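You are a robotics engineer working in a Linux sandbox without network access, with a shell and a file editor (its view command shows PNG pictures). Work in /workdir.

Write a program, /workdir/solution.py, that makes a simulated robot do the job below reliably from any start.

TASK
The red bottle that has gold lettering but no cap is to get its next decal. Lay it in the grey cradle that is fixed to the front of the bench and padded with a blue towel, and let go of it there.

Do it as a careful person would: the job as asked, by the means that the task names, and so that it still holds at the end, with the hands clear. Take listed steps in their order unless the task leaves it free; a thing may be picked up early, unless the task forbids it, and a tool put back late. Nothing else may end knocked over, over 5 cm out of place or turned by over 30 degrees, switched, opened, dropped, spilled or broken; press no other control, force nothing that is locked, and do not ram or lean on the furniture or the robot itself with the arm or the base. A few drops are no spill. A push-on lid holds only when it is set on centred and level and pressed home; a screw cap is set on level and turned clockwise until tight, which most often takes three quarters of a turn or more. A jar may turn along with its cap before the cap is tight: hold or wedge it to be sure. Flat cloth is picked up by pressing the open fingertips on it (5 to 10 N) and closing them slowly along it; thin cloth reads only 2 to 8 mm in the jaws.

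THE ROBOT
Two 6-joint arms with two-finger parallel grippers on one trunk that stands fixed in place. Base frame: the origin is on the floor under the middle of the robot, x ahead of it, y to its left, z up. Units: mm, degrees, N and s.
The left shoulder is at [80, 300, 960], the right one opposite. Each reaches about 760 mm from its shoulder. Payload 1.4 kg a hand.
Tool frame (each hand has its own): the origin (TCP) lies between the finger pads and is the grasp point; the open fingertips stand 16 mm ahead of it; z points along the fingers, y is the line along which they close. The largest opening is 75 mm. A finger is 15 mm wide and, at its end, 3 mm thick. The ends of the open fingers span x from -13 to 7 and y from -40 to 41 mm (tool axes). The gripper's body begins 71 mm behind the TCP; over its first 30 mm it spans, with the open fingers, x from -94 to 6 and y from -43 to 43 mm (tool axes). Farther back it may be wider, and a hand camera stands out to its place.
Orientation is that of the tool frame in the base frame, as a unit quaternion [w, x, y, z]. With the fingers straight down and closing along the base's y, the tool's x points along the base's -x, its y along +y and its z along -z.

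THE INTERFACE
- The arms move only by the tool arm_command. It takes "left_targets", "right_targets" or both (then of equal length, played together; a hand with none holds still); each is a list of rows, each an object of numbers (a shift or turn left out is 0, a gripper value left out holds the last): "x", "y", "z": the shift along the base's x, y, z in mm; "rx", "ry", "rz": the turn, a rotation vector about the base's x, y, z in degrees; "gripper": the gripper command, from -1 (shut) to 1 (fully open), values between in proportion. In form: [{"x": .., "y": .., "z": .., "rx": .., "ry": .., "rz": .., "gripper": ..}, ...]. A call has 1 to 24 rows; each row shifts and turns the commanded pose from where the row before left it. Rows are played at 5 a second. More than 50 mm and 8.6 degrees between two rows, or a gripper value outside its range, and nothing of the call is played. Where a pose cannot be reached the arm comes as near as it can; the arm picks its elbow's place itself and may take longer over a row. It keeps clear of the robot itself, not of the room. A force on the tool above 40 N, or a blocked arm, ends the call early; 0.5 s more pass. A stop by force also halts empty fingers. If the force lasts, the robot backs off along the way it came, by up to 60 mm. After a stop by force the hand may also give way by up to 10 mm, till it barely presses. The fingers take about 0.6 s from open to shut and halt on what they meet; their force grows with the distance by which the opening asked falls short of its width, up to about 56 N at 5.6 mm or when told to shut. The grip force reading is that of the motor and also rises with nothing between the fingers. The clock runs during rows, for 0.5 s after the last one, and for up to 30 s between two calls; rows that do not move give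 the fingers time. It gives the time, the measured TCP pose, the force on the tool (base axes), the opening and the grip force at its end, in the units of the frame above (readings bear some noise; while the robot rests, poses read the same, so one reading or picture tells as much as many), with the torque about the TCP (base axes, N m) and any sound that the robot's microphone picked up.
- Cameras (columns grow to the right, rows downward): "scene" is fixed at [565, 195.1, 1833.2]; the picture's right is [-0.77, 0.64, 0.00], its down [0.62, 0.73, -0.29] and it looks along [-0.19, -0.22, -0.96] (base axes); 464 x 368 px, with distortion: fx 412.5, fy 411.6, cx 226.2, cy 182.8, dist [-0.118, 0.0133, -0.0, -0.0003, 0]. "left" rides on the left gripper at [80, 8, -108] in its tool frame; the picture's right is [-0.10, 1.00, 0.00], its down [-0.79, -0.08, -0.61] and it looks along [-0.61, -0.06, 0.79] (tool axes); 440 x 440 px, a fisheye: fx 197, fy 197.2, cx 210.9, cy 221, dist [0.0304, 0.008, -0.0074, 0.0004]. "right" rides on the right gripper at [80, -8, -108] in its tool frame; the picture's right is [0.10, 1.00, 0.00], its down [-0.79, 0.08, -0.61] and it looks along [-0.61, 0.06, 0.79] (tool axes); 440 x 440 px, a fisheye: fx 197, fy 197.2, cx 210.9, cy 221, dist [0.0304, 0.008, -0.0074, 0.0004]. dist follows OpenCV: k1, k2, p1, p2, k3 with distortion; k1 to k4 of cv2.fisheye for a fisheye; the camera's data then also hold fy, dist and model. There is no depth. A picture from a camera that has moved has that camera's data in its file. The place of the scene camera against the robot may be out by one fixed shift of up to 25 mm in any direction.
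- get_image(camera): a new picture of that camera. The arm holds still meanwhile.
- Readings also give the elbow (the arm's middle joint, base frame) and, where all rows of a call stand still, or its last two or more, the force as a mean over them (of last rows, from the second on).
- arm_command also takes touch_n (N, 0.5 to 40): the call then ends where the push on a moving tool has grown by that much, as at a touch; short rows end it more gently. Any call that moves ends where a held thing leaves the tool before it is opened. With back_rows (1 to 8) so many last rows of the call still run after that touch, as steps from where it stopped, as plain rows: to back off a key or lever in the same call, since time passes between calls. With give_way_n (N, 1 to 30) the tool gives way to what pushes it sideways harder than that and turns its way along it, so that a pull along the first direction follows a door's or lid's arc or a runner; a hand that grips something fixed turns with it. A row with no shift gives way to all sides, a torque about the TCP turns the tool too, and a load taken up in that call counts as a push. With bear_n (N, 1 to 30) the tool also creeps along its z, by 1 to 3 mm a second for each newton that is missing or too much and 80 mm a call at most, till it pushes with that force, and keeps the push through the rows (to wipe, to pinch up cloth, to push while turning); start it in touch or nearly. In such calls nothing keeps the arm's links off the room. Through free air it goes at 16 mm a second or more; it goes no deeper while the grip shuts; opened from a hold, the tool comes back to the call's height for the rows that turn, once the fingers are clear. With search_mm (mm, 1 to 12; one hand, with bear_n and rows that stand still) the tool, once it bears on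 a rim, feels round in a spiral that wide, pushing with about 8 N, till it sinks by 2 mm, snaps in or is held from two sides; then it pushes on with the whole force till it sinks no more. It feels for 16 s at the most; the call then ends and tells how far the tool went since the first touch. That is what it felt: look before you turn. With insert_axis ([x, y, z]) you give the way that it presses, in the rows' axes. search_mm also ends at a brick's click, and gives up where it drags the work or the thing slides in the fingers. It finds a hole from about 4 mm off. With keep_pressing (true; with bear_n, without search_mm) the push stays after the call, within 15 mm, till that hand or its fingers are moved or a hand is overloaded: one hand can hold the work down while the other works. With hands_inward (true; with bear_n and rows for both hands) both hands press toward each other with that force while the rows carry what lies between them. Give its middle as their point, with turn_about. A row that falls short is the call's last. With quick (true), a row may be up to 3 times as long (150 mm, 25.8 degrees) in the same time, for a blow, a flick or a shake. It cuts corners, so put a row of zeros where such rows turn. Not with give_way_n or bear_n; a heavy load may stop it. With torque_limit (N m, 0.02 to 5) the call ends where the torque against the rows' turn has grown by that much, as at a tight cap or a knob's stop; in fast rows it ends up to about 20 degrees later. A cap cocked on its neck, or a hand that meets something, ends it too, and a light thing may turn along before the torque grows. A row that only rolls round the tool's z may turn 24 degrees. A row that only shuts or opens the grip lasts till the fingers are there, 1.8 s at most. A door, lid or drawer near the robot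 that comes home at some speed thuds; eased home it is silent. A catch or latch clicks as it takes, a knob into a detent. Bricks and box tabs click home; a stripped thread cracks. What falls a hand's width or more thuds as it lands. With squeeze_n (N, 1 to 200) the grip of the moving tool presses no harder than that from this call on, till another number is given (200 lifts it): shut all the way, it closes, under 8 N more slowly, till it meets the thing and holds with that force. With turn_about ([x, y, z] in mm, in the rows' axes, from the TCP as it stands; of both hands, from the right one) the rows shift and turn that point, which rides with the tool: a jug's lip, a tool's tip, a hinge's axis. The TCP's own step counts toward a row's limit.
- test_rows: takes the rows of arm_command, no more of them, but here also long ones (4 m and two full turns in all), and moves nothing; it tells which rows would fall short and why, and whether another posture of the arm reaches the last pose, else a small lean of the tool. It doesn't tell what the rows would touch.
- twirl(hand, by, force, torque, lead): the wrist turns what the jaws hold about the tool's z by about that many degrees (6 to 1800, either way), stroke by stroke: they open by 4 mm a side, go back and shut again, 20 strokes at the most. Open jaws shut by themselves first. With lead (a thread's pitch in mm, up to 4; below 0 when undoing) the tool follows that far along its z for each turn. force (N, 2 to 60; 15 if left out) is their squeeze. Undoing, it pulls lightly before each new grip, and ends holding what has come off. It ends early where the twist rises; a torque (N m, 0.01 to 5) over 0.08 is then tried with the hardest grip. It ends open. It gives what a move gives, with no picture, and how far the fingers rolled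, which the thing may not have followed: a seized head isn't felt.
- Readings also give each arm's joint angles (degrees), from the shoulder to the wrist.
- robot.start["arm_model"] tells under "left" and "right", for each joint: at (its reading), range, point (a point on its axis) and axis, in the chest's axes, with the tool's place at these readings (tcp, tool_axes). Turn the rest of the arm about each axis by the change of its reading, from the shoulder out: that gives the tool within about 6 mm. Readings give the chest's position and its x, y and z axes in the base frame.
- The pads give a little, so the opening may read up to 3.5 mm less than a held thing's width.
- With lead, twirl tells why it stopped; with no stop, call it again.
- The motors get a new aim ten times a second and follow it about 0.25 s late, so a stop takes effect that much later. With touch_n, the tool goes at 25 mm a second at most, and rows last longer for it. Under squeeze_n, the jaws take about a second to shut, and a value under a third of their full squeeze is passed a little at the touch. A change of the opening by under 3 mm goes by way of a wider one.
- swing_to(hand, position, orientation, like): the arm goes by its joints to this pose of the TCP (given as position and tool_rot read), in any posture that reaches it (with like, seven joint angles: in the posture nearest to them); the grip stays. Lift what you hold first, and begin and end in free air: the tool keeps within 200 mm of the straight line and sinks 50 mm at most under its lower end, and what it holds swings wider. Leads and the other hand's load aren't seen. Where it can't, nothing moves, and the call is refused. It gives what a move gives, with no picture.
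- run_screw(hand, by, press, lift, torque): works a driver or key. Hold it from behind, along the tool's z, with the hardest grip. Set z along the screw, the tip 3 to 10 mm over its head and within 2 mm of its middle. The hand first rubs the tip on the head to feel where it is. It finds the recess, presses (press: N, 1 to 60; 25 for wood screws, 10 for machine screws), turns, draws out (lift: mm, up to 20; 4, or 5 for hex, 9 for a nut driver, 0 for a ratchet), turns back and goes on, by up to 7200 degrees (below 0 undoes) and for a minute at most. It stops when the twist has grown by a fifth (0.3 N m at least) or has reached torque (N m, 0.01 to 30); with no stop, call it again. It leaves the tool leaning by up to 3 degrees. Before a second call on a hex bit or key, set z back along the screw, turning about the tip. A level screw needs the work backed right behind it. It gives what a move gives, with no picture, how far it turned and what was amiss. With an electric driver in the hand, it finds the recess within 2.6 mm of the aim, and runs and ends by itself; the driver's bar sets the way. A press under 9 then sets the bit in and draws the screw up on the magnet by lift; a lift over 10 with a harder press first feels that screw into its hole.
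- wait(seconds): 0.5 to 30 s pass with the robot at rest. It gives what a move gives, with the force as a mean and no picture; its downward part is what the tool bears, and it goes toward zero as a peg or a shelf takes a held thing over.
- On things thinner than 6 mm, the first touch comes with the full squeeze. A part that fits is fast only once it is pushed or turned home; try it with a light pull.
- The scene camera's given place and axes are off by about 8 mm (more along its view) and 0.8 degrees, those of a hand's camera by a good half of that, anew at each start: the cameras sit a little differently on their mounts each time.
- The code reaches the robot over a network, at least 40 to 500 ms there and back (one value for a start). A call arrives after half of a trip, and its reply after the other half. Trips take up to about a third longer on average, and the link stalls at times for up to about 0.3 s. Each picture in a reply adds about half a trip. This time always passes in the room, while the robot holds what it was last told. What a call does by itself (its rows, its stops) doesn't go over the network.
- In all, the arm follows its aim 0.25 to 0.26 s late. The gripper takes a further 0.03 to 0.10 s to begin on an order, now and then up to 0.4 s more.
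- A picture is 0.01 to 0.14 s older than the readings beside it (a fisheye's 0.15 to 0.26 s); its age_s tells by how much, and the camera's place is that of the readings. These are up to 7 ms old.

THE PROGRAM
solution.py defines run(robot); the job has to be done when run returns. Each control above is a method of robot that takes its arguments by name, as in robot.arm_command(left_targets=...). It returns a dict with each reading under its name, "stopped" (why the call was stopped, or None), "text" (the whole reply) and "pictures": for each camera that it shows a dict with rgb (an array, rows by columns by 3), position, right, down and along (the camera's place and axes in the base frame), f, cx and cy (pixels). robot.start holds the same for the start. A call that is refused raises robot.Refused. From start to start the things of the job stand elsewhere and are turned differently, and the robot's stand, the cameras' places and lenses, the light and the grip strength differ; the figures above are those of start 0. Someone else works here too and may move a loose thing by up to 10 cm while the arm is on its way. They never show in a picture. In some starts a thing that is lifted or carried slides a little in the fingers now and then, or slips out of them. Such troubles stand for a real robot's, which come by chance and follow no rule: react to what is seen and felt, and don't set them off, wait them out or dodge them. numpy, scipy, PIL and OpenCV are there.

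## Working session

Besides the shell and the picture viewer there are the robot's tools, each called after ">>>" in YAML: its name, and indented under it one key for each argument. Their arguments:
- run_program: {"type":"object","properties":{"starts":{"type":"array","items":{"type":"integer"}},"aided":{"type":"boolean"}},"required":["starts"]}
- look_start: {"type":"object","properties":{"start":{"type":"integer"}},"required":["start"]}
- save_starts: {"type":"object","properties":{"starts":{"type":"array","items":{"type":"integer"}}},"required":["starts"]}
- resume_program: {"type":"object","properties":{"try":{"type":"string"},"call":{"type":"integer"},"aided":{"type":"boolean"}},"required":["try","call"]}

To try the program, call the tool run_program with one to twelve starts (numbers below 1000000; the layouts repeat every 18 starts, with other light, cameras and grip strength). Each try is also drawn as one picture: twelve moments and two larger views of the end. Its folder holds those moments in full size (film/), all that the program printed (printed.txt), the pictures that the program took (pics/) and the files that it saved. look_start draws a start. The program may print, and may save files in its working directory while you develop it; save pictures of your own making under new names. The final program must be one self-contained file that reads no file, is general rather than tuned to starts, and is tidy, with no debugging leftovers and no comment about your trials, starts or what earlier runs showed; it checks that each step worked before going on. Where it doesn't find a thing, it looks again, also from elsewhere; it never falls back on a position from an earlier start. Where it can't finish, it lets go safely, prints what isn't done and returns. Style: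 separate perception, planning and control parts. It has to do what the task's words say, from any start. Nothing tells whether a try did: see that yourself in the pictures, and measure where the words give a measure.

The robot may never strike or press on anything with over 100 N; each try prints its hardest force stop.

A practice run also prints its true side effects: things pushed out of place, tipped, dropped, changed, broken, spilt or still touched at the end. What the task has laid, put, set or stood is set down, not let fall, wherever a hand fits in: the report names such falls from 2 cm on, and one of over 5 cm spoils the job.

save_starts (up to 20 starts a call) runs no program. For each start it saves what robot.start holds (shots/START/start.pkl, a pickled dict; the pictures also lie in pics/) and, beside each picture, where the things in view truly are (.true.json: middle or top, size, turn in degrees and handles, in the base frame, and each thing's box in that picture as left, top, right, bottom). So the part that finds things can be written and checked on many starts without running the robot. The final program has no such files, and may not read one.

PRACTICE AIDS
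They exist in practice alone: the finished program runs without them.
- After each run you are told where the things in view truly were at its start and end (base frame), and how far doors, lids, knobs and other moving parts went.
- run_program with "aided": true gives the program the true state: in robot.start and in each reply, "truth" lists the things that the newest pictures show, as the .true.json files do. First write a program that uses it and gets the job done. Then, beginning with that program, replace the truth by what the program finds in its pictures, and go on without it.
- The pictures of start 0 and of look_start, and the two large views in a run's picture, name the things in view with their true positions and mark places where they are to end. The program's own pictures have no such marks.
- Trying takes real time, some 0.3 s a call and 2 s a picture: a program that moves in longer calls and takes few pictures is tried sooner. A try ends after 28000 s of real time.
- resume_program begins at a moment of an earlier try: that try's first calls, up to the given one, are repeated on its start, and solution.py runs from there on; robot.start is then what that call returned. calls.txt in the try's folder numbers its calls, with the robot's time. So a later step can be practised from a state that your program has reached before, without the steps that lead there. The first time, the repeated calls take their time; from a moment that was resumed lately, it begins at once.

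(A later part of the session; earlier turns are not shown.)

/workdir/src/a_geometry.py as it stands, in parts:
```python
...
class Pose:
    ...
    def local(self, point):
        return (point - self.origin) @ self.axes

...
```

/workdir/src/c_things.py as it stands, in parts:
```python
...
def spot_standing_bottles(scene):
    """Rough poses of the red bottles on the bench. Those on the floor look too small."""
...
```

```bash
cd /workdir && ls -la . src dev runs && wc -l src/*.py
```

```text
.:
total 76
drwxr-xr-x  8 agent agent  4096 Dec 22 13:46 .
drwxr-xr-x 22 root  root   4096 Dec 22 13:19 ..
drwxr-xr-x  2 agent agent  4096 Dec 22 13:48 dev
drwxr-xr-x  2 agent agent  4096 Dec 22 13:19 pics
drwxr-xr-x 11 agent agent  4096 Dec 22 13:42 runs
drwxr-xr-x 20 agent agent  4096 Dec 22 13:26 shots
-rw-r--r--  1 agent agent 38794 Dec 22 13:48 solution.py
drwxr-xr-x  2 agent agent  4096 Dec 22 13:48 src
drwxr-xr-x  3 agent agent  4096 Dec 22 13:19 start0

dev:
total 36792
drwxr-xr-x 2 agent agent     4096 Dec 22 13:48 .
drwxr-xr-x 8 agent agent     4096 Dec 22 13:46 ..
-rw-r--r-- 1 agent agent      165 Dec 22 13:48 build.sh
-rw-r--r-- 1 agent agent 35050400 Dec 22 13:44 cr.pkl
-rw-r--r-- 1 agent agent     3162 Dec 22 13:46 cr_ref.pkl
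-rw-r--r-- 1 agent agent     2637 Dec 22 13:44 cradle_ba.py
-rw-r--r-- 1 agent agent     3436 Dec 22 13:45 cradle_ba2.py
-rw-r--r-- 1 agent agent      999 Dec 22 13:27 e1.py
-rw-r--r-- 1 agent agent     1518 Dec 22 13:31 e2.py
-rw-r--r-- 1 agent agent      481 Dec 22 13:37 e3.py
-rw-r--r-- 1 agent agent      662 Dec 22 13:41 e4.py
-rw-r--r-- 1 agent agent     2379 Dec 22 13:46 finger_ba.py
-rw-r--r-- 1 agent agent     4237 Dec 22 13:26 lib0.py
-rw-r--r-- 1 agent agent     3059 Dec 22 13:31 lib1.py
-rw-r--r-- 1 agent agent   770850 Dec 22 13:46 m1.png
-rw-r--r-- 1 agent agent   494583 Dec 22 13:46 m2.png
-rw-r--r-- 1 agent agent  1270435 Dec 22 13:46 m3.png
-rw-r--r-- 1 agent agent      876 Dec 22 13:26 mont.py
-rw-r--r-- 1 agent agent     3784 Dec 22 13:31 prof.py
-rw-r--r-- 1 agent agent      863 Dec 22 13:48 showfits.py
-rw-r--r-- 1 agent agent     3294 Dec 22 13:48 trace.py
-rw-r--r-- 1 agent agent      498 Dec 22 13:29 util.py

runs:
total 44
drwxr-xr-x 11 agent agent 4096 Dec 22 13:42 .
drwxr-xr-x  8 agent agent 4096 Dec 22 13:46 ..
drwxr-xr-x  4 agent agent 4096 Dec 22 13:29 002_start0
drwxr-xr-x  4 agent agent 4096 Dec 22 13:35 003_start0
drwxr-xr-x  4 agent agent 4096 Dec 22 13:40 004_start0
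drwxr-xr-x  4 agent agent 4096 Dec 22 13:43 005_start10
drwxr-xr-x  4 agent agent 4096 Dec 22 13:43 005_start13
drwxr-xr-x  4 agent agent 4096 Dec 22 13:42 005_start3
drwxr-xr-x  4 agent agent 4096 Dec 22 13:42 005_start4
drwxr-xr-x  4 agent agent 4096 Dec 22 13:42 005_start7
drwxr-xr-x  4 agent agent 4096 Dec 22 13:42 005_start9

src:
total 56
drwxr-xr-x 2 agent agent  4096 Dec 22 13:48 .
drwxr-xr-x 8 agent agent  4096 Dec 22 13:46 ..
-rw-r--r-- 1 agent agent  2498 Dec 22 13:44 a_geometry.py
-rw-r--r-- 1 agent agent 10570 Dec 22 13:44 b_vision.py
-rw-r--r-- 1 agent agent  5234 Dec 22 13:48 c_things.py
-rw-r--r-- 1 agent agent  6286 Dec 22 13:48 d_planning.py
-rw-r--r-- 1 agent agent  4592 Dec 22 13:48 e_arm.py
-rw-r--r-- 1 agent agent  6320 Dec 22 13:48 f_job.py
   83 src/a_geometry.py
  221 src/b_vision.py
  112 src/c_things.py
  140 src/d_planning.py
  103 src/e_arm.py
  144 src/f_job.py
  803 total
```

```bash
cd /workdir && cat src/a_geometry.py src/b_vision.py
```

```text
"""Lay the lettered red bottle in the cradle: foot on the towel, neck in the notch.

Only the bottle's neck and foot fit between the jaws. The left hand lifts it by the neck and
offers the foot to the right hand, which lays it down while the left camera watches from the
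side. The arms' readings are coarse, so each fine move rests on two things seen in one picture.
Units: mm, degrees, N.
"""
from dataclasses import dataclass

import cv2
import numpy as np
from scipy.ndimage import gaussian_filter1d, map_coordinates
from scipy.spatial.transform import Rotation

# ------------------------------------------------------------------------------------------
# Geometry
# ------------------------------------------------------------------------------------------

AHEAD, LEFT, UP = np.eye(3)


def unit(v):
    return v / (np.linalg.norm(v, axis=-1, keepdims=True) + 1e-12)


def turn(vector):
    """The rotation matrix of a rotation vector."""
    return Rotation.from_rotvec(vector, degrees=True).as_matrix()


def turn_vector(matrix):
    return Rotation.from_matrix(matrix).as_rotvec(degrees=True)


def angle_between(a, b):
    return np.degrees(np.arctan2(np.linalg.norm(np.cross(a, b)), a @ b))


def turn_onto(a, b):
    """The least rotation that takes direction a to direction b."""
    return turn(unit(np.cross(a, b)) * angle_between(a, b))


def heading(v):
    return np.degrees(np.arctan2(v[1], v[0]))


@dataclass
class Pose:
    """A frame: its origin, and its axes as the columns of a matrix."""
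    origin: np.ndarray
    axes: np.ndarray

    @property
    def z(self):
        return self.axes[:, 2]

    def __matmul__(self, other):
        return Pose(self.point(other.origin), self.axes @ other.axes)

    def point(self, local):
        return np.asarray(local, float) @ self.axes.T + self.origin

    def local(self, point):
        return (point - self.origin) @ self.axes

    def inverse(self):
        return Pose(-self.origin @ self.axes, self.axes.T)

    def shifted(self, shift):
        return Pose(self.origin + shift, self.axes)

    def turned(self, rotation, about):
        return Pose(about + rotation @ (self.origin - about), rotation @ self.axes)

    def plus(self, step):
        """The pose after a step: a shift and a rotation vector, both in base axes."""
        return Pose(self.origin + step[:3], turn(step[3:]) @ self.axes)

    def step_to(self, other):
        return np.r_[other.origin - self.origin, turn_vector(other.axes @ self.axes.T)]


# ------------------------------------------------------------------------------------------
# Perception: cameras, and the fitting of known shapes to edges
# ------------------------------------------------------------------------------------------

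class View:
    """One picture with its camera model."""

    FISHEYE_RIM = 1.08  # usable radius of a fisheye picture, in focal lengths

    def __init__(self, picture):
        self.rgb = np.asarray(picture["rgb"], np.float32)
        axes = np.array([picture["right"], picture["down"], picture["along"]], float).T
        self.pose = Pose(np.array(picture["position"], float), turn(turn_vector(axes)))
        self.focal = np.array([picture["f"], picture.get("fy", picture["f"])])
        self.centre = np.array([picture["cx"], picture["cy"]])
        self.fisheye = picture.get("model") == "fisheye"
        k = picture.get("dist", np.zeros(5))
        if self.fisheye:
            self.angles = t = np.linspace(0, 1.6, 800)
            self.radii = t * (1 + k[0] * t**2 + k[1] * t**4 + k[2] * t**6 + k[3] * t**8)
        else:
            self.angles = np.linspace(0, 0.85, 800)
            t = np.tan(self.angles)
            self.radii = t * (1 + k[0] * t**2 + k[1] * t**4 + k[4] * t**6)

    def project(self, points):
        local = self.pose.local(points)
        angle = np.arctan2(np.linalg.norm(local[..., :2], axis=-1), local[..., 2])
        radius = np.interp(angle, self.angles, self.radii)
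        return self.centre + self.focal * unit(local[..., :2]) * radius[..., None]

    def ray(self, pixel):
        flat = (np.asarray(pixel) - self.centre) / self.focal
        angle = np.interp(np.linalg.norm(flat), self.radii, self.angles)
        return self.pose.axes @ np.r_[unit(flat) * np.sin(angle), np.cos(angle)]

    def at_height(self, pixel, height):
        ray = self.ray(pixel)
        return self.pose.origin + ray * (height - self.pose.origin[2]) / ray[2]

    def shows(self, pixels):
        size = np.array(self.rgb.shape[1::-1])
        inside = np.all((pixels > 2) & (pixels < size - 3), axis=-1)
        if self.fisheye:
            inside &= np.linalg.norm((pixels - self.centre) / self.focal, axis=-1) < self.FISHEYE_RIM
        return inside


def sample(image, pixels):
    return map_coordinates(image.astype(np.float32, copy=False), [pixels[..., 1], pixels[..., 0]],
                           order=1, mode="nearest")


def redness(view):
    red, green, blue = np.moveaxis(view.rgb, 2, 0)
    return (red - (green + blue) / 2) / 100


def darkness(view):
    return -np.sqrt(view.rgb.mean(axis=2)) / 5


def red_mask(view):
    red, green, blue = np.moveaxis(view.rgb, 2, 0)
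    return (red > 1.9 * green + 12) & (red > 1.5 * blue + 8)


def blue_mask(view):
    red, green, blue = np.moveaxis(view.rgb, 2, 0)
    return (blue > 2.2 * red + 8) & (blue > 1.5 * green + 4)


def gold_mask(view):
    red, green, blue = np.moveaxis(view.rgb, 2, 0)
    return (green > 0.5 * red) & (green < 0.95 * red) & (green > 1.25 * blue + 8)


class Polylines:
    """A dark thing's edges. Seen from the camera, the thing lies to the left of each line."""

    shade = staticmethod(darkness)

    def __init__(self, lines, spacing):
        points, tangents = [], []
        for line in map(np.array, lines):
            for start, end in zip(line, line[1:]):
                count = max(1, round(np.linalg.norm(end - start) / spacing))
                points += [start + (end - start) * (i + 0.5) / count for i in range(count)]
                tangents += [end - start] * count
        self.points, self.tangents = np.array(points), np.array(tangents)
        self.middle = self.points.mean(axis=0)

    def outline(self, eye):
        """Edge points and their outward normals, all in the shape's own frame."""
        return self.points, unit(np.cross(self.points - eye, self.tangents))


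class RedSolid:
    """A red solid of revolution about z, given by rows of height and radius."""

    shade = staticmethod(redness)

    def __init__(self, profile, spacing):
        self.profile = np.array(profile, float)
        self.middle = UP * self.profile[-1, 0] / 2
        pieces = np.diff(self.profile, axis=0)
        self.slopes = np.r_[-np.pi / 2, np.arctan2(-pieces[:, 1], pieces[:, 0])]
        flank = []
        for start, piece, slope in zip(self.profile, pieces, self.slopes[1:]):
            count = max(1, round(np.linalg.norm(piece) / spacing))
            flank += [np.r_[start + piece * (i + 0.5) / count, slope] for i in range(count)]
        self.flank = np.array(flank)

    def outline(self, eye):
        """Silhouette points and their outward normals, all in the shape's own frame."""
        distance = np.hypot(eye[0], eye[1]) + 1e-6
        height, radius, slope = self.flank.T
        cosine = (radius + np.tan(slope) * (height - eye[2])) / distance
        rows = [np.c_[self.flank, np.arccos(np.clip(cosine, -1, 1))][np.abs(cosine) < 1]]
        around = np.radians(np.arange(4, 180, 8))
        for (height, radius), below, above in zip(self.profile, self.slopes, self.slopes[1:]):
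            slope = np.arctan((distance * np.cos(around) - radius) / (height - eye[2] + 1e-6))
            rim = np.c_[np.tile([height, radius], (len(around), 1)), slope, around]
            rows.append(rim[(slope > below) & (slope < above)])
        rows = np.vstack(rows)
        height, radius, slope, around = np.vstack([rows, rows * [1, 1, 1, -1]]).T[..., None]
        around = around + np.arctan2(eye[1], eye[0])
        outward = np.cos(around) * AHEAD + np.sin(around) * LEFT
        return height * UP + radius * outward, np.cos(slope) * outward + np.sin(slope) * UP


@dataclass
class Fit:
    pose: Pose
    support: float  # the share of the outline in view that lies on edges of the picture


class ShapeFinder:
    """Fits one shape to one picture. A spread is a guess's uncertainty: (mm, degrees)."""

    LEAST_EDGE = 0.03

    def __init__(self, view, shape, hidden=None):
        self.view, self.shape, self.hidden = view, shape, hidden
        self.image = shape.shade(view)

    def outline(self, pose):
        """The outline in view: points, their pixels and their outward normals in the picture."""
        points, normals = self.shape.outline(pose.local(self.view.pose.origin))
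        pixels = self.view.project(pose.point(points))
        outward = unit(self.view.project(pose.point(points + 0.2 * normals)) - pixels)
        seen = self.view.shows(pixels)
        if self.hidden is not None:
            seen &= sample(self.hidden, pixels) < 0.5
        return pose.point(points)[seen], pixels[seen], outward[seen]

    def edges(self, pixels, outward, reach):
        """How far along each normal the strongest edge lies, and whether there is one."""
        along = np.arange(-reach - 2, reach + 2.1, 0.5)
        values = sample(self.image, pixels[:, None] + along[:, None] * outward[:, None])
        drop = -2 * gaussian_filter1d(values, 1.5, axis=1, order=1)
        rows, best = np.arange(len(drop)), np.argmax(drop[:, 3:-3], axis=1) + 3
        before, peak, after = (drop[rows, best + i] for i in (-1, 0, 1))
        fine = np.clip(0.25 * (before - after) / (before - 2 * peak + after - 1e-9), -0.5, 0.5)
        return along[best] + fine, peak > self.LEAST_EDGE

    def refine(self, guess, spread, start=None, reaches=(8, 6, 4, 3, 2, 2)):
        """Robust least squares on the distances to the edges, with the guess as a prior."""
        pose = start or guess
        prior = np.repeat(spread, 3) ** -2.0
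        for reach in reaches:
            points, pixels, outward = self.outline(pose)
            if len(points) < 20:
                return Fit(pose, 0.0)
            miss, found = self.edges(pixels, outward, reach)
            middle = pose.point(self.shape.middle)
            motions = [*np.eye(3), *(np.cross(np.radians(axis), points - middle) for axis in np.eye(3))]
            slopes = np.column_stack([
                10 * np.sum((self.view.project(points + 0.1 * motion) - pixels) * outward, axis=1)
                for motion in motions])
            to_guess = np.r_[guess.point(self.shape.middle) - middle, pose.step_to(guess)[3:]]
            step = np.zeros(6)
            for scale in reach * np.array([1, 0.6, 0.4, 0.3, 0.2, 0.2]):
                weights = found / (1 + ((slopes @ step - miss) / scale) ** 2) ** 2 / (reach / 2) ** 2
                step = np.linalg.solve(slopes.T * weights @ slopes + np.diag(prior),
                                       slopes.T @ (weights * miss) + prior * to_guess)
            pose = pose.turned(turn(step[3:]), middle).shifted(step[:3])
        return Fit(pose, float(np.mean(found & (np.abs(slopes @ step - miss) < 0.8))))

    def search(self, guess, spread, window, starts=None):
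        """Slide outlines of likely poses over the picture by up to window pixels; refine the best."""
        if starts is None:
            middle = guess.point(self.shape.middle)
            steps = np.random.default_rng(0).normal(size=(120, 6)) * np.repeat(spread, 3)
            starts = [guess] + [guess.turned(turn(s[3:]), middle).shifted(s[:3]) for s in steps]
        down, right = np.gradient(cv2.GaussianBlur(self.image, (0, 0), 1.2))
        evidence = []
        for angle in np.arange(16) * np.pi / 8:
            drop = -right * np.cos(angle) - down * np.sin(angle)
            across = right * np.sin(angle) - down * np.cos(angle)
            edge = np.maximum(drop - np.abs(across), 0)
            evidence.append(np.pad(edge / (edge + 2 * self.LEAST_EDGE), window))
        slid = sorted((self._slide(pose, evidence, window) for pose in starts), key=lambda f: -f.support)
        return max((self.refine(guess, spread, fit.pose, (5, 4, 3, 2, 2)) for fit in slid[:10]),
                   key=lambda fit: fit.support)

    def _slide(self, pose, evidence, window):
        _, pixels, outward = self.outline(pose)
        if len(pixels) < 20:
            return Fit(pose, 0.0)
        size = 2 * window + 1
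        score = np.zeros((size, size), np.float32)
        sectors = np.rint(np.arctan2(outward[:, 1], outward[:, 0]) * 8 / np.pi).astype(int)
        for (column, row), sector in zip(np.rint(pixels).astype(int), sectors):
            score += evidence[sector][row:row + size, column:column + size]
        shift = np.array(cv2.minMaxLoc(score)[3]) - window
        middle = pixels.mean(axis=0)
        swing = turn_onto(self.view.ray(middle), self.view.ray(middle + shift))
        return Fit(pose.turned(swing, self.view.pose.origin), score.max() / len(pixels))
```

```bash
cd /workdir && cat src/c_things.py src/d_planning.py
```

```text
# ------------------------------------------------------------------------------------------
# Perception: the things of the job
# ------------------------------------------------------------------------------------------

BENCH_HEIGHT = 880.0

# The bottle's frame: origin in the middle of its foot, z toward its mouth. The red coat ends
# at 186 mm; the clear mouth goes on to 204 mm.
BOTTLE = RedSolid([(0, 29.1), (4, 31.9), (25, 33.9), (50, 36.2), (75, 37.9), (100, 39.3),
                   (125, 40.6), (152.4, 41), (162.2, 39.3), (169.6, 34.5), (180, 13.3),
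                   (186, 13.3)], spacing=4)
BOTTLE_RADIUS = 41.0
SHOULDER_HEIGHT = 152.0

# The cradle's frame: origin on the bench under its middle, x from the towel to the notched
# plate, z up. The lines are the edges of base plate and notched plate, as seen from the left.
NOTCH_X = 87.5
CRADLE = Polylines([
    [(100, 26, 2.4), (100, 34.4, 1)],
    [(100, 34.4, 0), (-12, 34.4, 0)],
    [(-5, -34.4, 2.4), (84, -34.4, 2.4)],
    [(NOTCH_X, y, z) for y, z in [(-29.6, 4), (-39.2, 108.9), (-34.9, 116.5), (-27.5, 118.1),
                                  (0, 99.8), (27.5, 118.1), (34.9, 116.5)]],
    [(97.8, 34.9, 116.5), (97.8, 39.2, 108.9), (97.8, 29.6, 4)]], spacing=4)
TOWEL_MIDDLE = np.array([-70.0, 9.0, 40.0])
TOWEL_AREA = 100.0 * 135.0

# The outlines of the open fingers in the tool frame, as the hand's camera sees them.
FINGER = np.array([(-35, 37.9, -19.5), (-6.1, 37, 14.9), (5.8, 37.5, 15.4), (5.4, 39.5, 14.3),
                   (5.3, 44, -11.3), (6.2, 59.2, -50.2), (14.1, 55.1, -65.6)])
FINGERS = Polylines([FINGER[::-1], FINGER * [1, -1, 1]], spacing=3)
PALM_EDGE = np.array([(14.0, -55.0, -66.0), (14.0, 55.0, -66.0)])


def blobs(mask, least_area=100):
    """The mask's connected patches, each as a mask with its holes filled."""
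    mask = cv2.morphologyEx(mask.astype(np.uint8), cv2.MORPH_CLOSE, np.ones((3, 3)))
    contours, _ = cv2.findContours(mask, cv2.RETR_EXTERNAL, cv2.CHAIN_APPROX_SIMPLE)
    return [cv2.drawContours(np.zeros_like(mask), [contour], 0, 1, cv2.FILLED)
            for contour in contours if cv2.contourArea(contour) >= least_area]


def centroid(blob):
    return np.argwhere(blob).mean(axis=0)[::-1]


def pixel_size(view, point):
    return view.pose.local(point)[2] / view.focal[0]


def spot_cradle(scene):
    """The cradle's rough pose, from the towel on it; it points away from the bench's front."""
    towels = []
    for blob in blobs(blue_mask(scene)):
        middle = scene.at_height(centroid(blob), BENCH_HEIGHT + TOWEL_MIDDLE[2])
        share = blob.sum() * pixel_size(scene, middle) ** 2 / TOWEL_AREA
        if 0.65 < share < 1.5:
            towels.append((abs(share - 1), Pose(middle - TOWEL_MIDDLE, np.eye(3))))
    return min(towels, key=lambda towel: towel[0])[1] if towels else None


def spot_standing_bottles(scene):
    """Rough poses of the red bottles on the bench. Those on the floor look too small."""
    bottles = []
    for blob in blobs(red_mask(scene)):
        hull = cv2.fillConvexPoly(blob.copy(), cv2.convexHull(cv2.findNonZero(blob)), 1)
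        _, radius, _, pixel = cv2.minMaxLoc(cv2.distanceTransform(hull, cv2.DIST_L2, 5))
        shoulder = scene.at_height(pixel, BENCH_HEIGHT + SHOULDER_HEIGHT)
        if 0.8 < radius * pixel_size(scene, shoulder) / BOTTLE_RADIUS < 1.2:
            bottles.append(Pose(shoulder - SHOULDER_HEIGHT * UP, np.eye(3)))
    return bottles


def palm_mask(view, tool):
    """The part of a hand's picture that the gripper's body covers."""
    edge = view.project(tool.point(PALM_EDGE))
    corners = np.vstack([edge, edge[::-1] + [0, len(view.rgb)]])
    return cv2.fillConvexPoly(np.zeros(view.rgb.shape[:2], np.uint8), corners.astype(np.int32), 1)


def measure_camera_mount(view, tool):
    """The camera's true pose in the tool frame, from where it sees the open fingers."""
    fit = ShapeFinder(view, FINGERS).search(tool, (3, 0.3), window=12)
    return fit.pose.inverse() @ view.pose if fit.support > 0.6 else None


def measure_cradle(view, guess):
    behind_bottle = cv2.dilate(red_mask(view).astype(np.uint8), np.ones((5, 5)))
    fit = ShapeFinder(view, CRADLE, behind_bottle).search(guess, (22, 4), window=55)
    return fit.pose if fit.support > 0.6 else None


def measure_bottle(view, tool, guess, spread, window):
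    fit = ShapeFinder(view, BOTTLE, palm_mask(view, tool)).search(guess, spread, window)
    return fit.pose if fit.support > 0.45 else None


def facing_side(view, bottle, heights, radii):
    """Pixels on the side of the bottle that faces the camera, at these heights and radii."""
    around = np.radians(heading(bottle.local(view.pose.origin)) + np.arange(-60, 61, 4))
    outward = np.outer(np.cos(around), AHEAD) + np.outer(np.sin(around), LEFT)
    pixels = view.project(bottle.point(np.vstack([h * UP + r * outward for h, r in zip(heights, radii)])))
    return pixels[view.shows(pixels)]


def gold_share(view, bottle):
    """How much of the bottle's body, as far as it shows, is printed in gold."""
    heights = np.arange(15, 150, 2)
    pixels = facing_side(view, bottle, heights, np.interp(heights, *BOTTLE.profile.T))
    return sample(gold_mask(view), pixels).sum() / max(len(pixels), 1)


# ------------------------------------------------------------------------------------------
# Planning
# ------------------------------------------------------------------------------------------

NECK_GRIP_HEIGHT = 193.0   # of the TCP over the bottle's foot
NECK_GRIP_ANGLE = 107.0    # between the fingers and the bottle's axis
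FOOT_GRIP_HEIGHT = 35.0
FOOT_GRIP_ANGLE = 76.0
OFFER_TILT = 30.0
# Level jaws would let the lying bottle swivel neck down, so the hand is rolled round it.
LAYING_ROLL = 52.0
# Where the bottle's axis runs when it rests in the cradle, in the cradle's frame.
SEAT_NECK = np.array([NOTCH_X, 0.0, 116.0])
SEAT_NECK_HEIGHT = 183.0   # the point of the axis that lies there
SEAT_SLOPE = 15.5


class Chain:
    """An arm's kinematics."""

    def __init__(self, start, side):
        model = start["arm_model"][side]
        chest = Pose(np.array(start["chest position"]), np.array(start["chest axes"]).T)
        self.moving = [low < high for low, high in model["range"]]
        self.home, self.limits, points, axes = (
            np.array(model[key])[self.moving] for key in ("at", "range", "point", "axis"))
        self.points, self.axes = chest.point(points), unit(axes @ chest.axes.T)
        self.tool = chest @ Pose(np.array(model["tcp"]), turn(turn_vector(np.array(model["tool_axes"]).T)))

    def forward(self, angles):
        """The tool's pose, and its shift (mm) and turn per radian of each joint as columns."""
        frame, points, axes = Pose(np.zeros(3), np.eye(3)), [], []
        for point, axis, change in zip(self.points, self.axes, angles - self.home):
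            points.append(frame.point(point))
            axes.append(frame.axes @ axis)
            frame = frame.turned(turn(axes[-1] * change), points[-1])
        tool = frame @ self.tool
        return tool, np.hstack([np.cross(axes, tool.origin - np.array(points)), axes]).T

    def inverse(self, pose, angles=None):
        """Joint angles for a tool pose, or None where it is out of reach."""
        angles = self.home if angles is None else angles
        weights = np.repeat([1, 200], 3)
        for _ in range(60):
            tool, slopes = self.forward(angles)
            step = tool.step_to(pose)
            miss, slopes = weights * np.r_[step[:3], np.radians(step[3:])], weights[:, None] * slopes
            if np.linalg.norm(miss) < 0.05:
                return angles
            change = np.degrees(np.linalg.solve(slopes.T @ slopes + 25 * np.eye(6), slopes.T @ miss))
            angles = np.clip(angles + change / max(1, np.abs(change).max() / 15), *self.limits.T)
        return None

    def reaches(self, pose):
        """Whether the pose leaves each joint room for corrections, the elbow most of all."""
        angles, room = self.inverse(pose), np.array([5, 5, 25, 6, 6, 6])
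        return angles is not None and bool(np.all((angles > self.limits[:, 0] + room)
                                                  & (angles < self.limits[:, 1] - 5)))

    def heading_to(self, point):
        return heading(point - self.points[0])

    def pose_before_shoulder(self, yaw, distance, height, pitch):
        place = self.points[0] * [1, 1, 0] + turn(yaw * UP) @ [distance, 0, height]
        return Pose(place, hand_axes(yaw, pitch))


def hand_axes(yaw, pitch):
    """Jaws level, camera below, fingers pitched down by so many degrees."""
    return turn(yaw * UP) @ turn((pitch + 90) * LEFT)


def grip_pose(bottle, height, angle, side):
    """The tool on the bottle's axis, pointing along side as nearly as the angle allows."""
    closing = unit(np.cross(bottle.z, side))
    fingers = turn(closing * angle) @ bottle.z
    return Pose(bottle.point(height * UP), np.column_stack([np.cross(closing, fingers), closing, fingers]))


def neck_grip(bottle, yaw):
    return grip_pose(bottle, NECK_GRIP_HEIGHT, NECK_GRIP_ANGLE, turn(yaw * UP) @ AHEAD)


def foot_grip(bottle, yaw, height=FOOT_GRIP_HEIGHT):
    return grip_pose(bottle, height, FOOT_GRIP_ANGLE, turn(yaw * UP) @ AHEAD)


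def backed(tool, distance):
    return tool.shifted(-distance * tool.z)


def bottle_lookout(bottle, yaw):
    """From here the hand sees all of a standing bottle, with the fingers above its top."""
    return Pose(bottle.origin + turn(yaw * UP) @ [-100, 0, 265], hand_axes(yaw, 30))


def cradle_lookouts(cradle):
    """Poses from which the left camera sees cradle and bottle from the side, the best first."""
    places = [((-15, 120, 205), -62, 35), ((-45, 125, 195), -52, 31), ((-10, 150, 195), -70, 30),
              ((-70, 120, 185), -42, 27)]
    return [cradle @ Pose(np.array(place, float), hand_axes(yaw, pitch)) for place, yaw, pitch in places]


def plan_offer(cradle, giver, taker, droop):
    """The giving hand's pose and the taking hand's yaw, over the free bench beside the cradle."""
    for ahead in (10, -10, -30, -50, -70):
        foot = cradle.point([ahead, 200, 135 + droop])
        yaw = taker.heading_to(foot) + 8
        bottle = Pose(foot, turn(yaw * UP) @ turn(OFFER_TILT * LEFT))
        offer = neck_grip(bottle, yaw - 90)
        if giver.reaches(offer.shifted(20 * UP)) and taker.reaches(foot_grip(bottle, yaw)):
            return offer, yaw
    return None


def seat(cradle, foot_lift=0.0, neck_lift=0.0):
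    """The bottle's pose in the cradle, or so far above it."""
    slope = SEAT_SLOPE + np.degrees((neck_lift - foot_lift) / SEAT_NECK_HEIGHT)
    axes = turn((90 - slope) * LEFT)
    return cradle @ Pose(SEAT_NECK + neck_lift * UP - SEAT_NECK_HEIGHT * axes[:, 2], axes)


def laying_grip(bottle):
    side = turn(LAYING_ROLL * bottle.z) @ -UP
    return grip_pose(bottle, FOOT_GRIP_HEIGHT, FOOT_GRIP_ANGLE, side)


def misses(cradle, bottle, goal):
    """How far the bottle's foot and neck are from the goal's, in the cradle's axes."""
    ends = [0 * UP, SEAT_NECK_HEIGHT * UP]
    return (bottle.point(ends) - goal.point(ends)) @ cradle.axes


def corrected_tool(tool, cradle, bottle, goal):
    """The holding tool's pose that takes the bottle to the goal; the camera's tilt drops out."""
    level = turn_onto(cradle.z, UP)
    shift = level @ (goal.point(FOOT_GRIP_HEIGHT * UP) - bottle.point(FOOT_GRIP_HEIGHT * UP))
    return tool.turned(turn_onto(level @ bottle.z, level @ goal.z), tool.origin).shifted(shift)
```

```bash
cd /workdir && cat src/e_arm.py src/f_job.py dev/trace.py dev/build.sh dev/showfits.py
```

```text
# ------------------------------------------------------------------------------------------
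# Control: the arms
# ------------------------------------------------------------------------------------------

BOTTLE_WEIGHT = 4.7
BOTTLE_CENTRE_OF_MASS = 90.0 * UP
JOINT_STIFFNESS = np.array([80.0, 80.0, 80.0, 12.0, 9.0, 9.0])   # N m per radian
JOINT_LAG = np.array([0.25, 0.6, 0.7, 0.4, 0.35, 0.3])           # degrees that friction costs
BRISK, STEADY, GENTLE = (42.0, 7.5), (26.0, 5.0), (10.0, 2.5)    # most mm and degrees in a row
MOST_ROWS = 24


class Trouble(Exception):
    """A step did not work."""


class Arm:
    """Moves one soft arm, aiming beyond the goal by what load and friction will take away."""

    def __init__(self, robot, side, readings):
        self.robot, self.side, self.readings = robot, side, readings
        self.chain = Chain(robot.start, side)
        self.command = self.pose
        self.trim = np.zeros(6)   # joint offsets learnt while settling
        self.held = None          # the bottle's pose in the tool frame
        self.load = 0.0           # the share of its weight that this arm bears
        self.mount = None         # the camera's measured pose in the tool frame

    @property
    def pose(self):
        w, x, y, z = self.readings[self.side + "_tool_rot"]
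        return Pose(np.array(self.readings[self.side + "_position"], float),
                    Rotation.from_quat([x, y, z, w]).as_matrix())

    @property
    def opening(self):
        return self.readings[self.side + "_gripper_width"]

    def look(self):
        view = View(self.robot.get_image(camera=self.side)["pictures"][self.side])
        if self.mount is None and self.opening > 74:
            self.mount = measure_camera_mount(view, self.pose)
        if self.mount is not None:
            view.pose = self.pose @ self.mount
        return view

    def grip(self, value):
        self._play([{"gripper": value}] * 3)

    def move(self, goal, pace=BRISK):
        """A straight move that eases in and out."""
        step = self.command.step_to(self._aim(goal))
        size = max(np.linalg.norm(step[:3]) / pace[0], np.linalg.norm(step[3:]) / pace[1])
        calls = int(size // (MOST_ROWS - 4)) + 1
        count = int(np.ceil(size / calls)) + 3
        shares = np.minimum(np.minimum(np.arange(count), np.arange(count)[::-1]) + 1, 4.0)
        rows = [dict(zip(("x", "y", "z", "rx", "ry", "rz"), map(float, step * share / calls)))
                for share in shares / shares.sum()]
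        for _ in range(calls):
            self._play(rows)
            self.command = self.command.plus(step / calls)

    def settle(self, goal, pace=GENTLE, within=2.0):
        """Move, then correct by the readings."""
        self.move(goal, pace)
        for _ in range(4):
            step = self.pose.step_to(goal)
            wanted, reached = self._angles(goal), self._angles(self.pose)
            if wanted is None or reached is None or np.linalg.norm(step * np.repeat([1, 2], 3)) < within:
                return
            self.trim = np.clip(self.trim + 0.6 * (wanted - reached), -2 * JOINT_LAG - 0.5, 2 * JOINT_LAG + 0.5)
            self.move(goal, GENTLE)

    def _angles(self, pose):
        return self.chain.inverse(pose, np.array(self.readings[self.side + "_joint angles"])[self.chain.moving])

    def _aim(self, goal):
        back = goal.step_to(self.pose)
        last_stretch = back / max(1, np.linalg.norm(back * np.repeat([1, 3], 3)) / 20)
        angles, before = self._angles(goal), self._angles(goal.plus(last_stretch))
        if angles is None or before is None:
            return goal
        offset = self.trim + JOINT_LAG * np.tanh((angles - before) / 0.2)
        if self.load:
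            slopes = self.chain.forward(angles)[1]
            force = self.load * BOTTLE_WEIGHT * UP
            lever = goal.axes @ self.held.point(BOTTLE_CENTRE_OF_MASS)
            torques = np.r_[force, np.cross(lever, force)] @ slopes / 1000
            offset = offset + np.degrees(torques / JOINT_STIFFNESS)
        return self.chain.forward(angles + offset)[0]

    def _play(self, rows):
        try:
            reply = self.robot.arm_command(**{self.side + "_targets": rows})
        except self.robot.Refused as refusal:
            raise Trouble(f"the {self.side} arm refused a move: {refusal}") from refusal
        self.readings.update(reply)
        if reply["stopped"]:
            self.trim = np.zeros(6)
            self.command = self._aim(self.pose)
            raise Trouble(f"the {self.side} arm was stopped: {reply['stopped']}")


# ------------------------------------------------------------------------------------------
# Control: the job
# ------------------------------------------------------------------------------------------

OPEN, SHUT = 1.0, -1.0
NECK_OPENINGS = (21.0, 33.0)
FOOT_OPENINGS = (62.0, 74.3)


def require(found, complaint):
    if found is None or found is False:
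        raise Trouble(complaint)
    return found


class Job:
    def __init__(self, robot):
        self.robot = robot
        readings = dict(robot.start)
        self.left, self.right = Arm(robot, "left", readings), Arm(robot, "right", readings)
        self.cradle = None
        self.droop = 0.0

    def scene(self):
        return View(self.robot.get_image(camera="scene")["pictures"]["scene"])

    def see_bottle(self, arm, guess, spread, window):
        return require(measure_bottle(arm.look(), arm.pose, guess, spread, window),
                       f"the {arm.side} camera does not see the bottle where it should be")

    def check_hold(self, arm, openings):
        require(openings[0] < arm.opening < openings[1],
                f"the {arm.side} hand does not hold the bottle (opening {arm.opening} mm)")

    def raise_hands(self):
        for arm in (self.left, self.right):
            yaw = arm.chain.heading_to(arm.pose.origin)
            arm.move(arm.chain.pose_before_shoulder(yaw, 235, BENCH_HEIGHT + 170, 72))
            arm.move(arm.chain.pose_before_shoulder(0, 250, BENCH_HEIGHT + 275, 30))
            arm.look()

    def pick(self, bottle):
        arm = self.left
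        yaw = arm.chain.heading_to(bottle.origin)
        arm.move(bottle_lookout(bottle, yaw))
        view = arm.look()
        bottle = require(measure_bottle(view, arm.pose, bottle, (25, 3), 70), "no bottle")
        print("gold", gold_share(view, bottle))
        yaw = arm.chain.heading_to(bottle.origin)
        arm.move(backed(neck_grip(bottle, yaw), 40).shifted(10 * UP), STEADY)
        bottle = self.see_bottle(arm, bottle, (8, 2), 30)
        for _ in range(3):
            arm.settle(neck_grip(bottle, yaw))
            bottle = self.see_bottle(arm, bottle, (5, 1.5), 20)
            if np.linalg.norm(neck_grip(bottle, yaw).origin - arm.pose.origin) < 2.5:
                break
        self.droop = np.clip(bottle.origin[2] - BENCH_HEIGHT, 0, 35)
        arm.grip(SHUT)
        self.check_hold(arm, NECK_OPENINGS)
        arm.held, arm.load = arm.pose.inverse() @ bottle, 1.0
        arm.move(arm.pose.shifted(70 * UP), GENTLE)
        self.check_hold(arm, NECK_OPENINGS)

    def hand_over(self):
        giver, taker = self.left, self.right
        offer, yaw = require(plan_offer(self.cradle, giver.chain, taker.chain, self.droop),
                             "the hands cannot meet")
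        giver.move(offer, STEADY)
        self.check_hold(giver, NECK_OPENINGS)
        bottle = self.see_bottle(giver, giver.pose @ giver.held, (4, 2), 20)
        taker.move(backed(foot_grip(bottle, yaw, 25), 95))
        bottle = self.see_bottle(taker, bottle, (20, 4), 60)
        for height, distance in ((5, 42), (2, 0), (FOOT_GRIP_HEIGHT, 0)):
            for _ in range(2):
                self.check_hold(giver, NECK_OPENINGS)
                taker.settle(backed(foot_grip(bottle, yaw, height), distance))
                bottle = self.see_bottle(taker, bottle, (5, 1.5), 20)
                if np.linalg.norm(backed(foot_grip(bottle, yaw, height), distance).origin - taker.pose.origin) < 3.5:
                    break
        taker.grip(SHUT)
        self.check_hold(taker, FOOT_OPENINGS)
        taker.held = taker.pose.inverse() @ bottle
        taken, given = taker.pose, giver.pose
        for share in (0.5, 1.0):
            taker.load, giver.load = share, 1 - share
            taker.move(taken, GENTLE)
            giver.move(given, GENTLE)
        giver.grip(OPEN)
        giver.held = None
        giver.move(backed(given, 90), STEADY)
        self.check_hold(taker, FOOT_OPENINGS)

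    def watch_cradle(self):
        for lookout in filter(self.left.chain.reaches, cradle_lookouts(self.cradle)):
            self.left.move(lookout)
            cradle = measure_cradle(self.left.look(), self.cradle)
            if cradle is not None:
                return cradle
        raise Trouble("the left camera does not find the cradle")

    def lay(self):
        arm = self.right
        bottle = seat(self.cradle, 70, 90)
        arm.move(laying_grip(bottle), STEADY)
        self.check_hold(arm, FOOT_OPENINGS)
        cradle = self.watch_cradle()
        bottle = self.see_bottle(self.left, seat(cradle, 55, 65), (22, 7), 50)
        for lift, within in ((30, 8), (8, 3)):
            goal = seat(cradle, lift, lift)
            for _ in range(4):
                arm.settle(corrected_tool(arm.pose, cradle, bottle, goal))
                self.check_hold(arm, FOOT_OPENINGS)
                bottle = self.see_bottle(self.left, goal, (8, 4), 25)
                print("miss", lift, misses(cradle, bottle, goal).round(1).tolist())
                if np.abs(misses(cradle, bottle, goal)).max() < within:
                    break
        arm.load, arm.trim = 0.0, np.zeros(6)
        arm.move(corrected_tool(arm.pose, cradle, bottle, seat(cradle)), (4, 1))
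        bottle = self.see_bottle(self.left, seat(cradle), (8, 4), 25)
        print("down", misses(cradle, bottle, seat(cradle)).round(1).tolist())
        arm.move(arm.pose, GENTLE)
        arm.grip(OPEN)
        arm.held = None
        bottle = self.see_bottle(self.left, seat(cradle), (8, 4), 25)
        print("open", misses(cradle, bottle, seat(cradle)).round(1).tolist())
        arm.move(backed(arm.pose, 60), GENTLE)
        bottle = self.see_bottle(self.left, seat(cradle), (8, 4), 25)
        print("free", misses(cradle, bottle, seat(cradle)).round(1).tolist())


def run(robot):
    job = Job(robot)
    try:
        job.raise_hands()
        scene = job.scene()
        job.cradle = require(spot_cradle(scene), "no cradle")
        bottles = [b for b in spot_standing_bottles(scene) if job.left.chain.reaches(neck_grip(b, job.left.chain.heading_to(b.origin)))]
        print([b.origin.round() for b in bottles])
        job.pick(bottles[0])
        job.hand_over()
        job.lay()
    except Trouble as trouble:
        print("TROUBLE", trouble)
        job.scene()


# ---- dev tracing
import pickle as _pk
np.set_printoptions(suppress=True, linewidth=200)
_LOG=[]; _FITS=[]; _last={}
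import builtins as _b
def print(*a): _LOG.append(' '.join(map(str,a))); _b.print(*a)
_search=ShapeFinder.search
def _s(self,guess,spread,window,starts=None):
    f=_search(self,guess,spread,window,starts)
    name={id(BOTTLE):'BOTTLE',id(CRADLE):'CRADLE',id(FINGERS):'FINGERS'}[id(self.shape)]
    extra=''
    if name=='BOTTLE' and _last['cam']!='scene':
        h=_last['arm'].pose.inverse()@f.pose; hh=-h.origin@h.z
        extra=f"c {f.pose.point(102*UP).round(1)} tilt {angle_between(f.pose.z,UP):.1f} | h {hh:.1f} off {h.point(hh*UP).round(1)} alpha {np.degrees(np.arctan2(-h.z[0],h.z[2])):.1f} side {np.degrees(h.z[1]):.1f}"
        if 'cr' in _last and _last['cam']=='left': q=_last['cr'].inverse()@f.pose; extra=f"in cradle {q.point(102*UP).round(1)} tilt {angle_between(q.z,UP):.1f} hd {heading(q.z):.1f}"
    if name=='CRADLE': _last['cr']=f.pose
    _LOG.append(f"   fit#{len(_FITS)} {name} {f.support:.2f} d {guess.step_to(f.pose).round(1)} {extra}")
    _FITS.append(dict(name=name,pic=_last['pic'],cam=_last['cam'],view=(self.view.pose.origin,self.view.pose.axes),guess=(guess.origin,guess.axes),fit=(f.pose.origin,f.pose.axes),support=f.support,spread=spread,window=window,hidden=None if self.hidden is None else np.packbits(self.hidden>0),truth=_last.get('t')))
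    return f
ShapeFinder.search=_s
_look=Arm.look
def _l(self): _last['arm']=self; return _look(self)
Arm.look=_l
_move=Arm.move
def _m(self,goal,*a,**k):
    if self.side=='left': _last.pop('cr',None)
    try: _move(self,goal,*a,**k)
    finally: _LOG.append(f"[{_last['n']}] {self.readings['clock']} {self.side[0]} to {goal.origin.round()} err {goal.step_to(self.pose).round(1)} F {self.readings[self.side+'_wrist_force']} w {self.opening} {self.readings[self.side+'_gripper_force']} load {self.load}"+('' if self._angles(goal) is not None else ' UNREACH'))
Arm.move=_m
class _R:
    def __init__(s,r): s.r=r; s.start=r.start; s.Refused=r.Refused; _last['n']=0
    def __getattr__(s,n):
        def f(**k):
            r=getattr(s.r,n)(**k); _last['n']+=1
            if n=='get_image':
                _last['pic']=r['pictures'][k['camera']]; _last['cam']=k['camera']; T={t['name']:t for t in r.get('truth',[])}
                if 'bottle cradle' in T: _last['C']=np.array(T['bottle cradle']['top'])-[0,0,32]
                t=_last['t']=T.get('decorated bottle')
                _LOG.append(f"[{_last['n']}]  pic {k['camera']}"+(f" TRUE {t['centre']} rel {t['centre']-_last.get('C',0*UP)} tilt {t['tilt']} yaw {t['yaw']}" if t else ''))
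            else:
                odd=[l for l in r['text'].split('\n') if not l.startswith(('left','right','chest','clock'))]
                if odd or r['stopped']: _LOG.append(f"   !! {r['stopped']} {odd}")
                rows=k.get('left_targets') or k.get('right_targets')
                if rows and 'gripper' in rows[0]: _LOG.append(f"[{_last['n']}] grip {list(k)[0]} {rows[-1]['gripper']} -> {r['left_gripper_width']} {r['right_gripper_width']}")
            return r
        return f
_run=run
def run(robot):
    try: _run(_R(robot))
    finally:
        open('trace.txt','w').write('\n'.join(_LOG)+'\n'); _pk.dump(_FITS,open('fits.pkl','wb'))
cd /workdir; cat src/[a-z]_*.py > solution.py; [ "$1" = final ] || cat dev/trace.py $1 >> solution.py; python3 -c "import ast;ast.parse(open('solution.py').read())"
import sys; sys.path[:0]=['/workdir/dev']
import pickle,glob
from mont import mont
exec(''.join(open(f).read() for f in sorted(glob.glob('/workdir/src/[a-z]_*.py'))))
def drawfit(f,k=1.3,pose=None):
    v=View(f['pic']); v.pose=Pose(*f['view']); sh=globals()[f['name']]
    im=cv2.resize(v.rgb[:320,:,::-1].astype(np.uint8),None,fx=k,fy=k,interpolation=cv2.INTER_CUBIC)
    for p in ShapeFinder(v,sh).outline(pose or Pose(*f['fit']))[1]: cv2.circle(im,tuple(np.rint((p+.5)*k-.5).astype(int)),1,(0,255,0),-1)
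    return im
if __name__=='__main__':
    ims=[];lab=[]
    for a in sys.argv[1:]:
        r,ks=a.split(':'); F=pickle.load(open(f'/workdir/runs/{r}/fits.pkl','rb'))
        for k in map(int,ks.split(',')): ims.append(drawfit(F[k],1.1)); lab.append(f"{r} {k} {F[k]['support']:.2f}")
    cv2.imwrite('/workdir/dev/m1.png',mont(ims,min(3,len(ims)),1,lab))
```

```bash
cd /workdir && python3 - <<'E'
import re
p='src/f_job.py'; s=open(p).read()
s=s.replace("bottles = [b for b in spot_standing_bottles(scene) if job.left","bottles = [b for b in spot_standing_bottles(scene) if job.cradle.local(b.origin)[0] > -120 and job.left")
open(p,'w').write(s)
E
sh dev/build.sh
```

```text
(no output)
```

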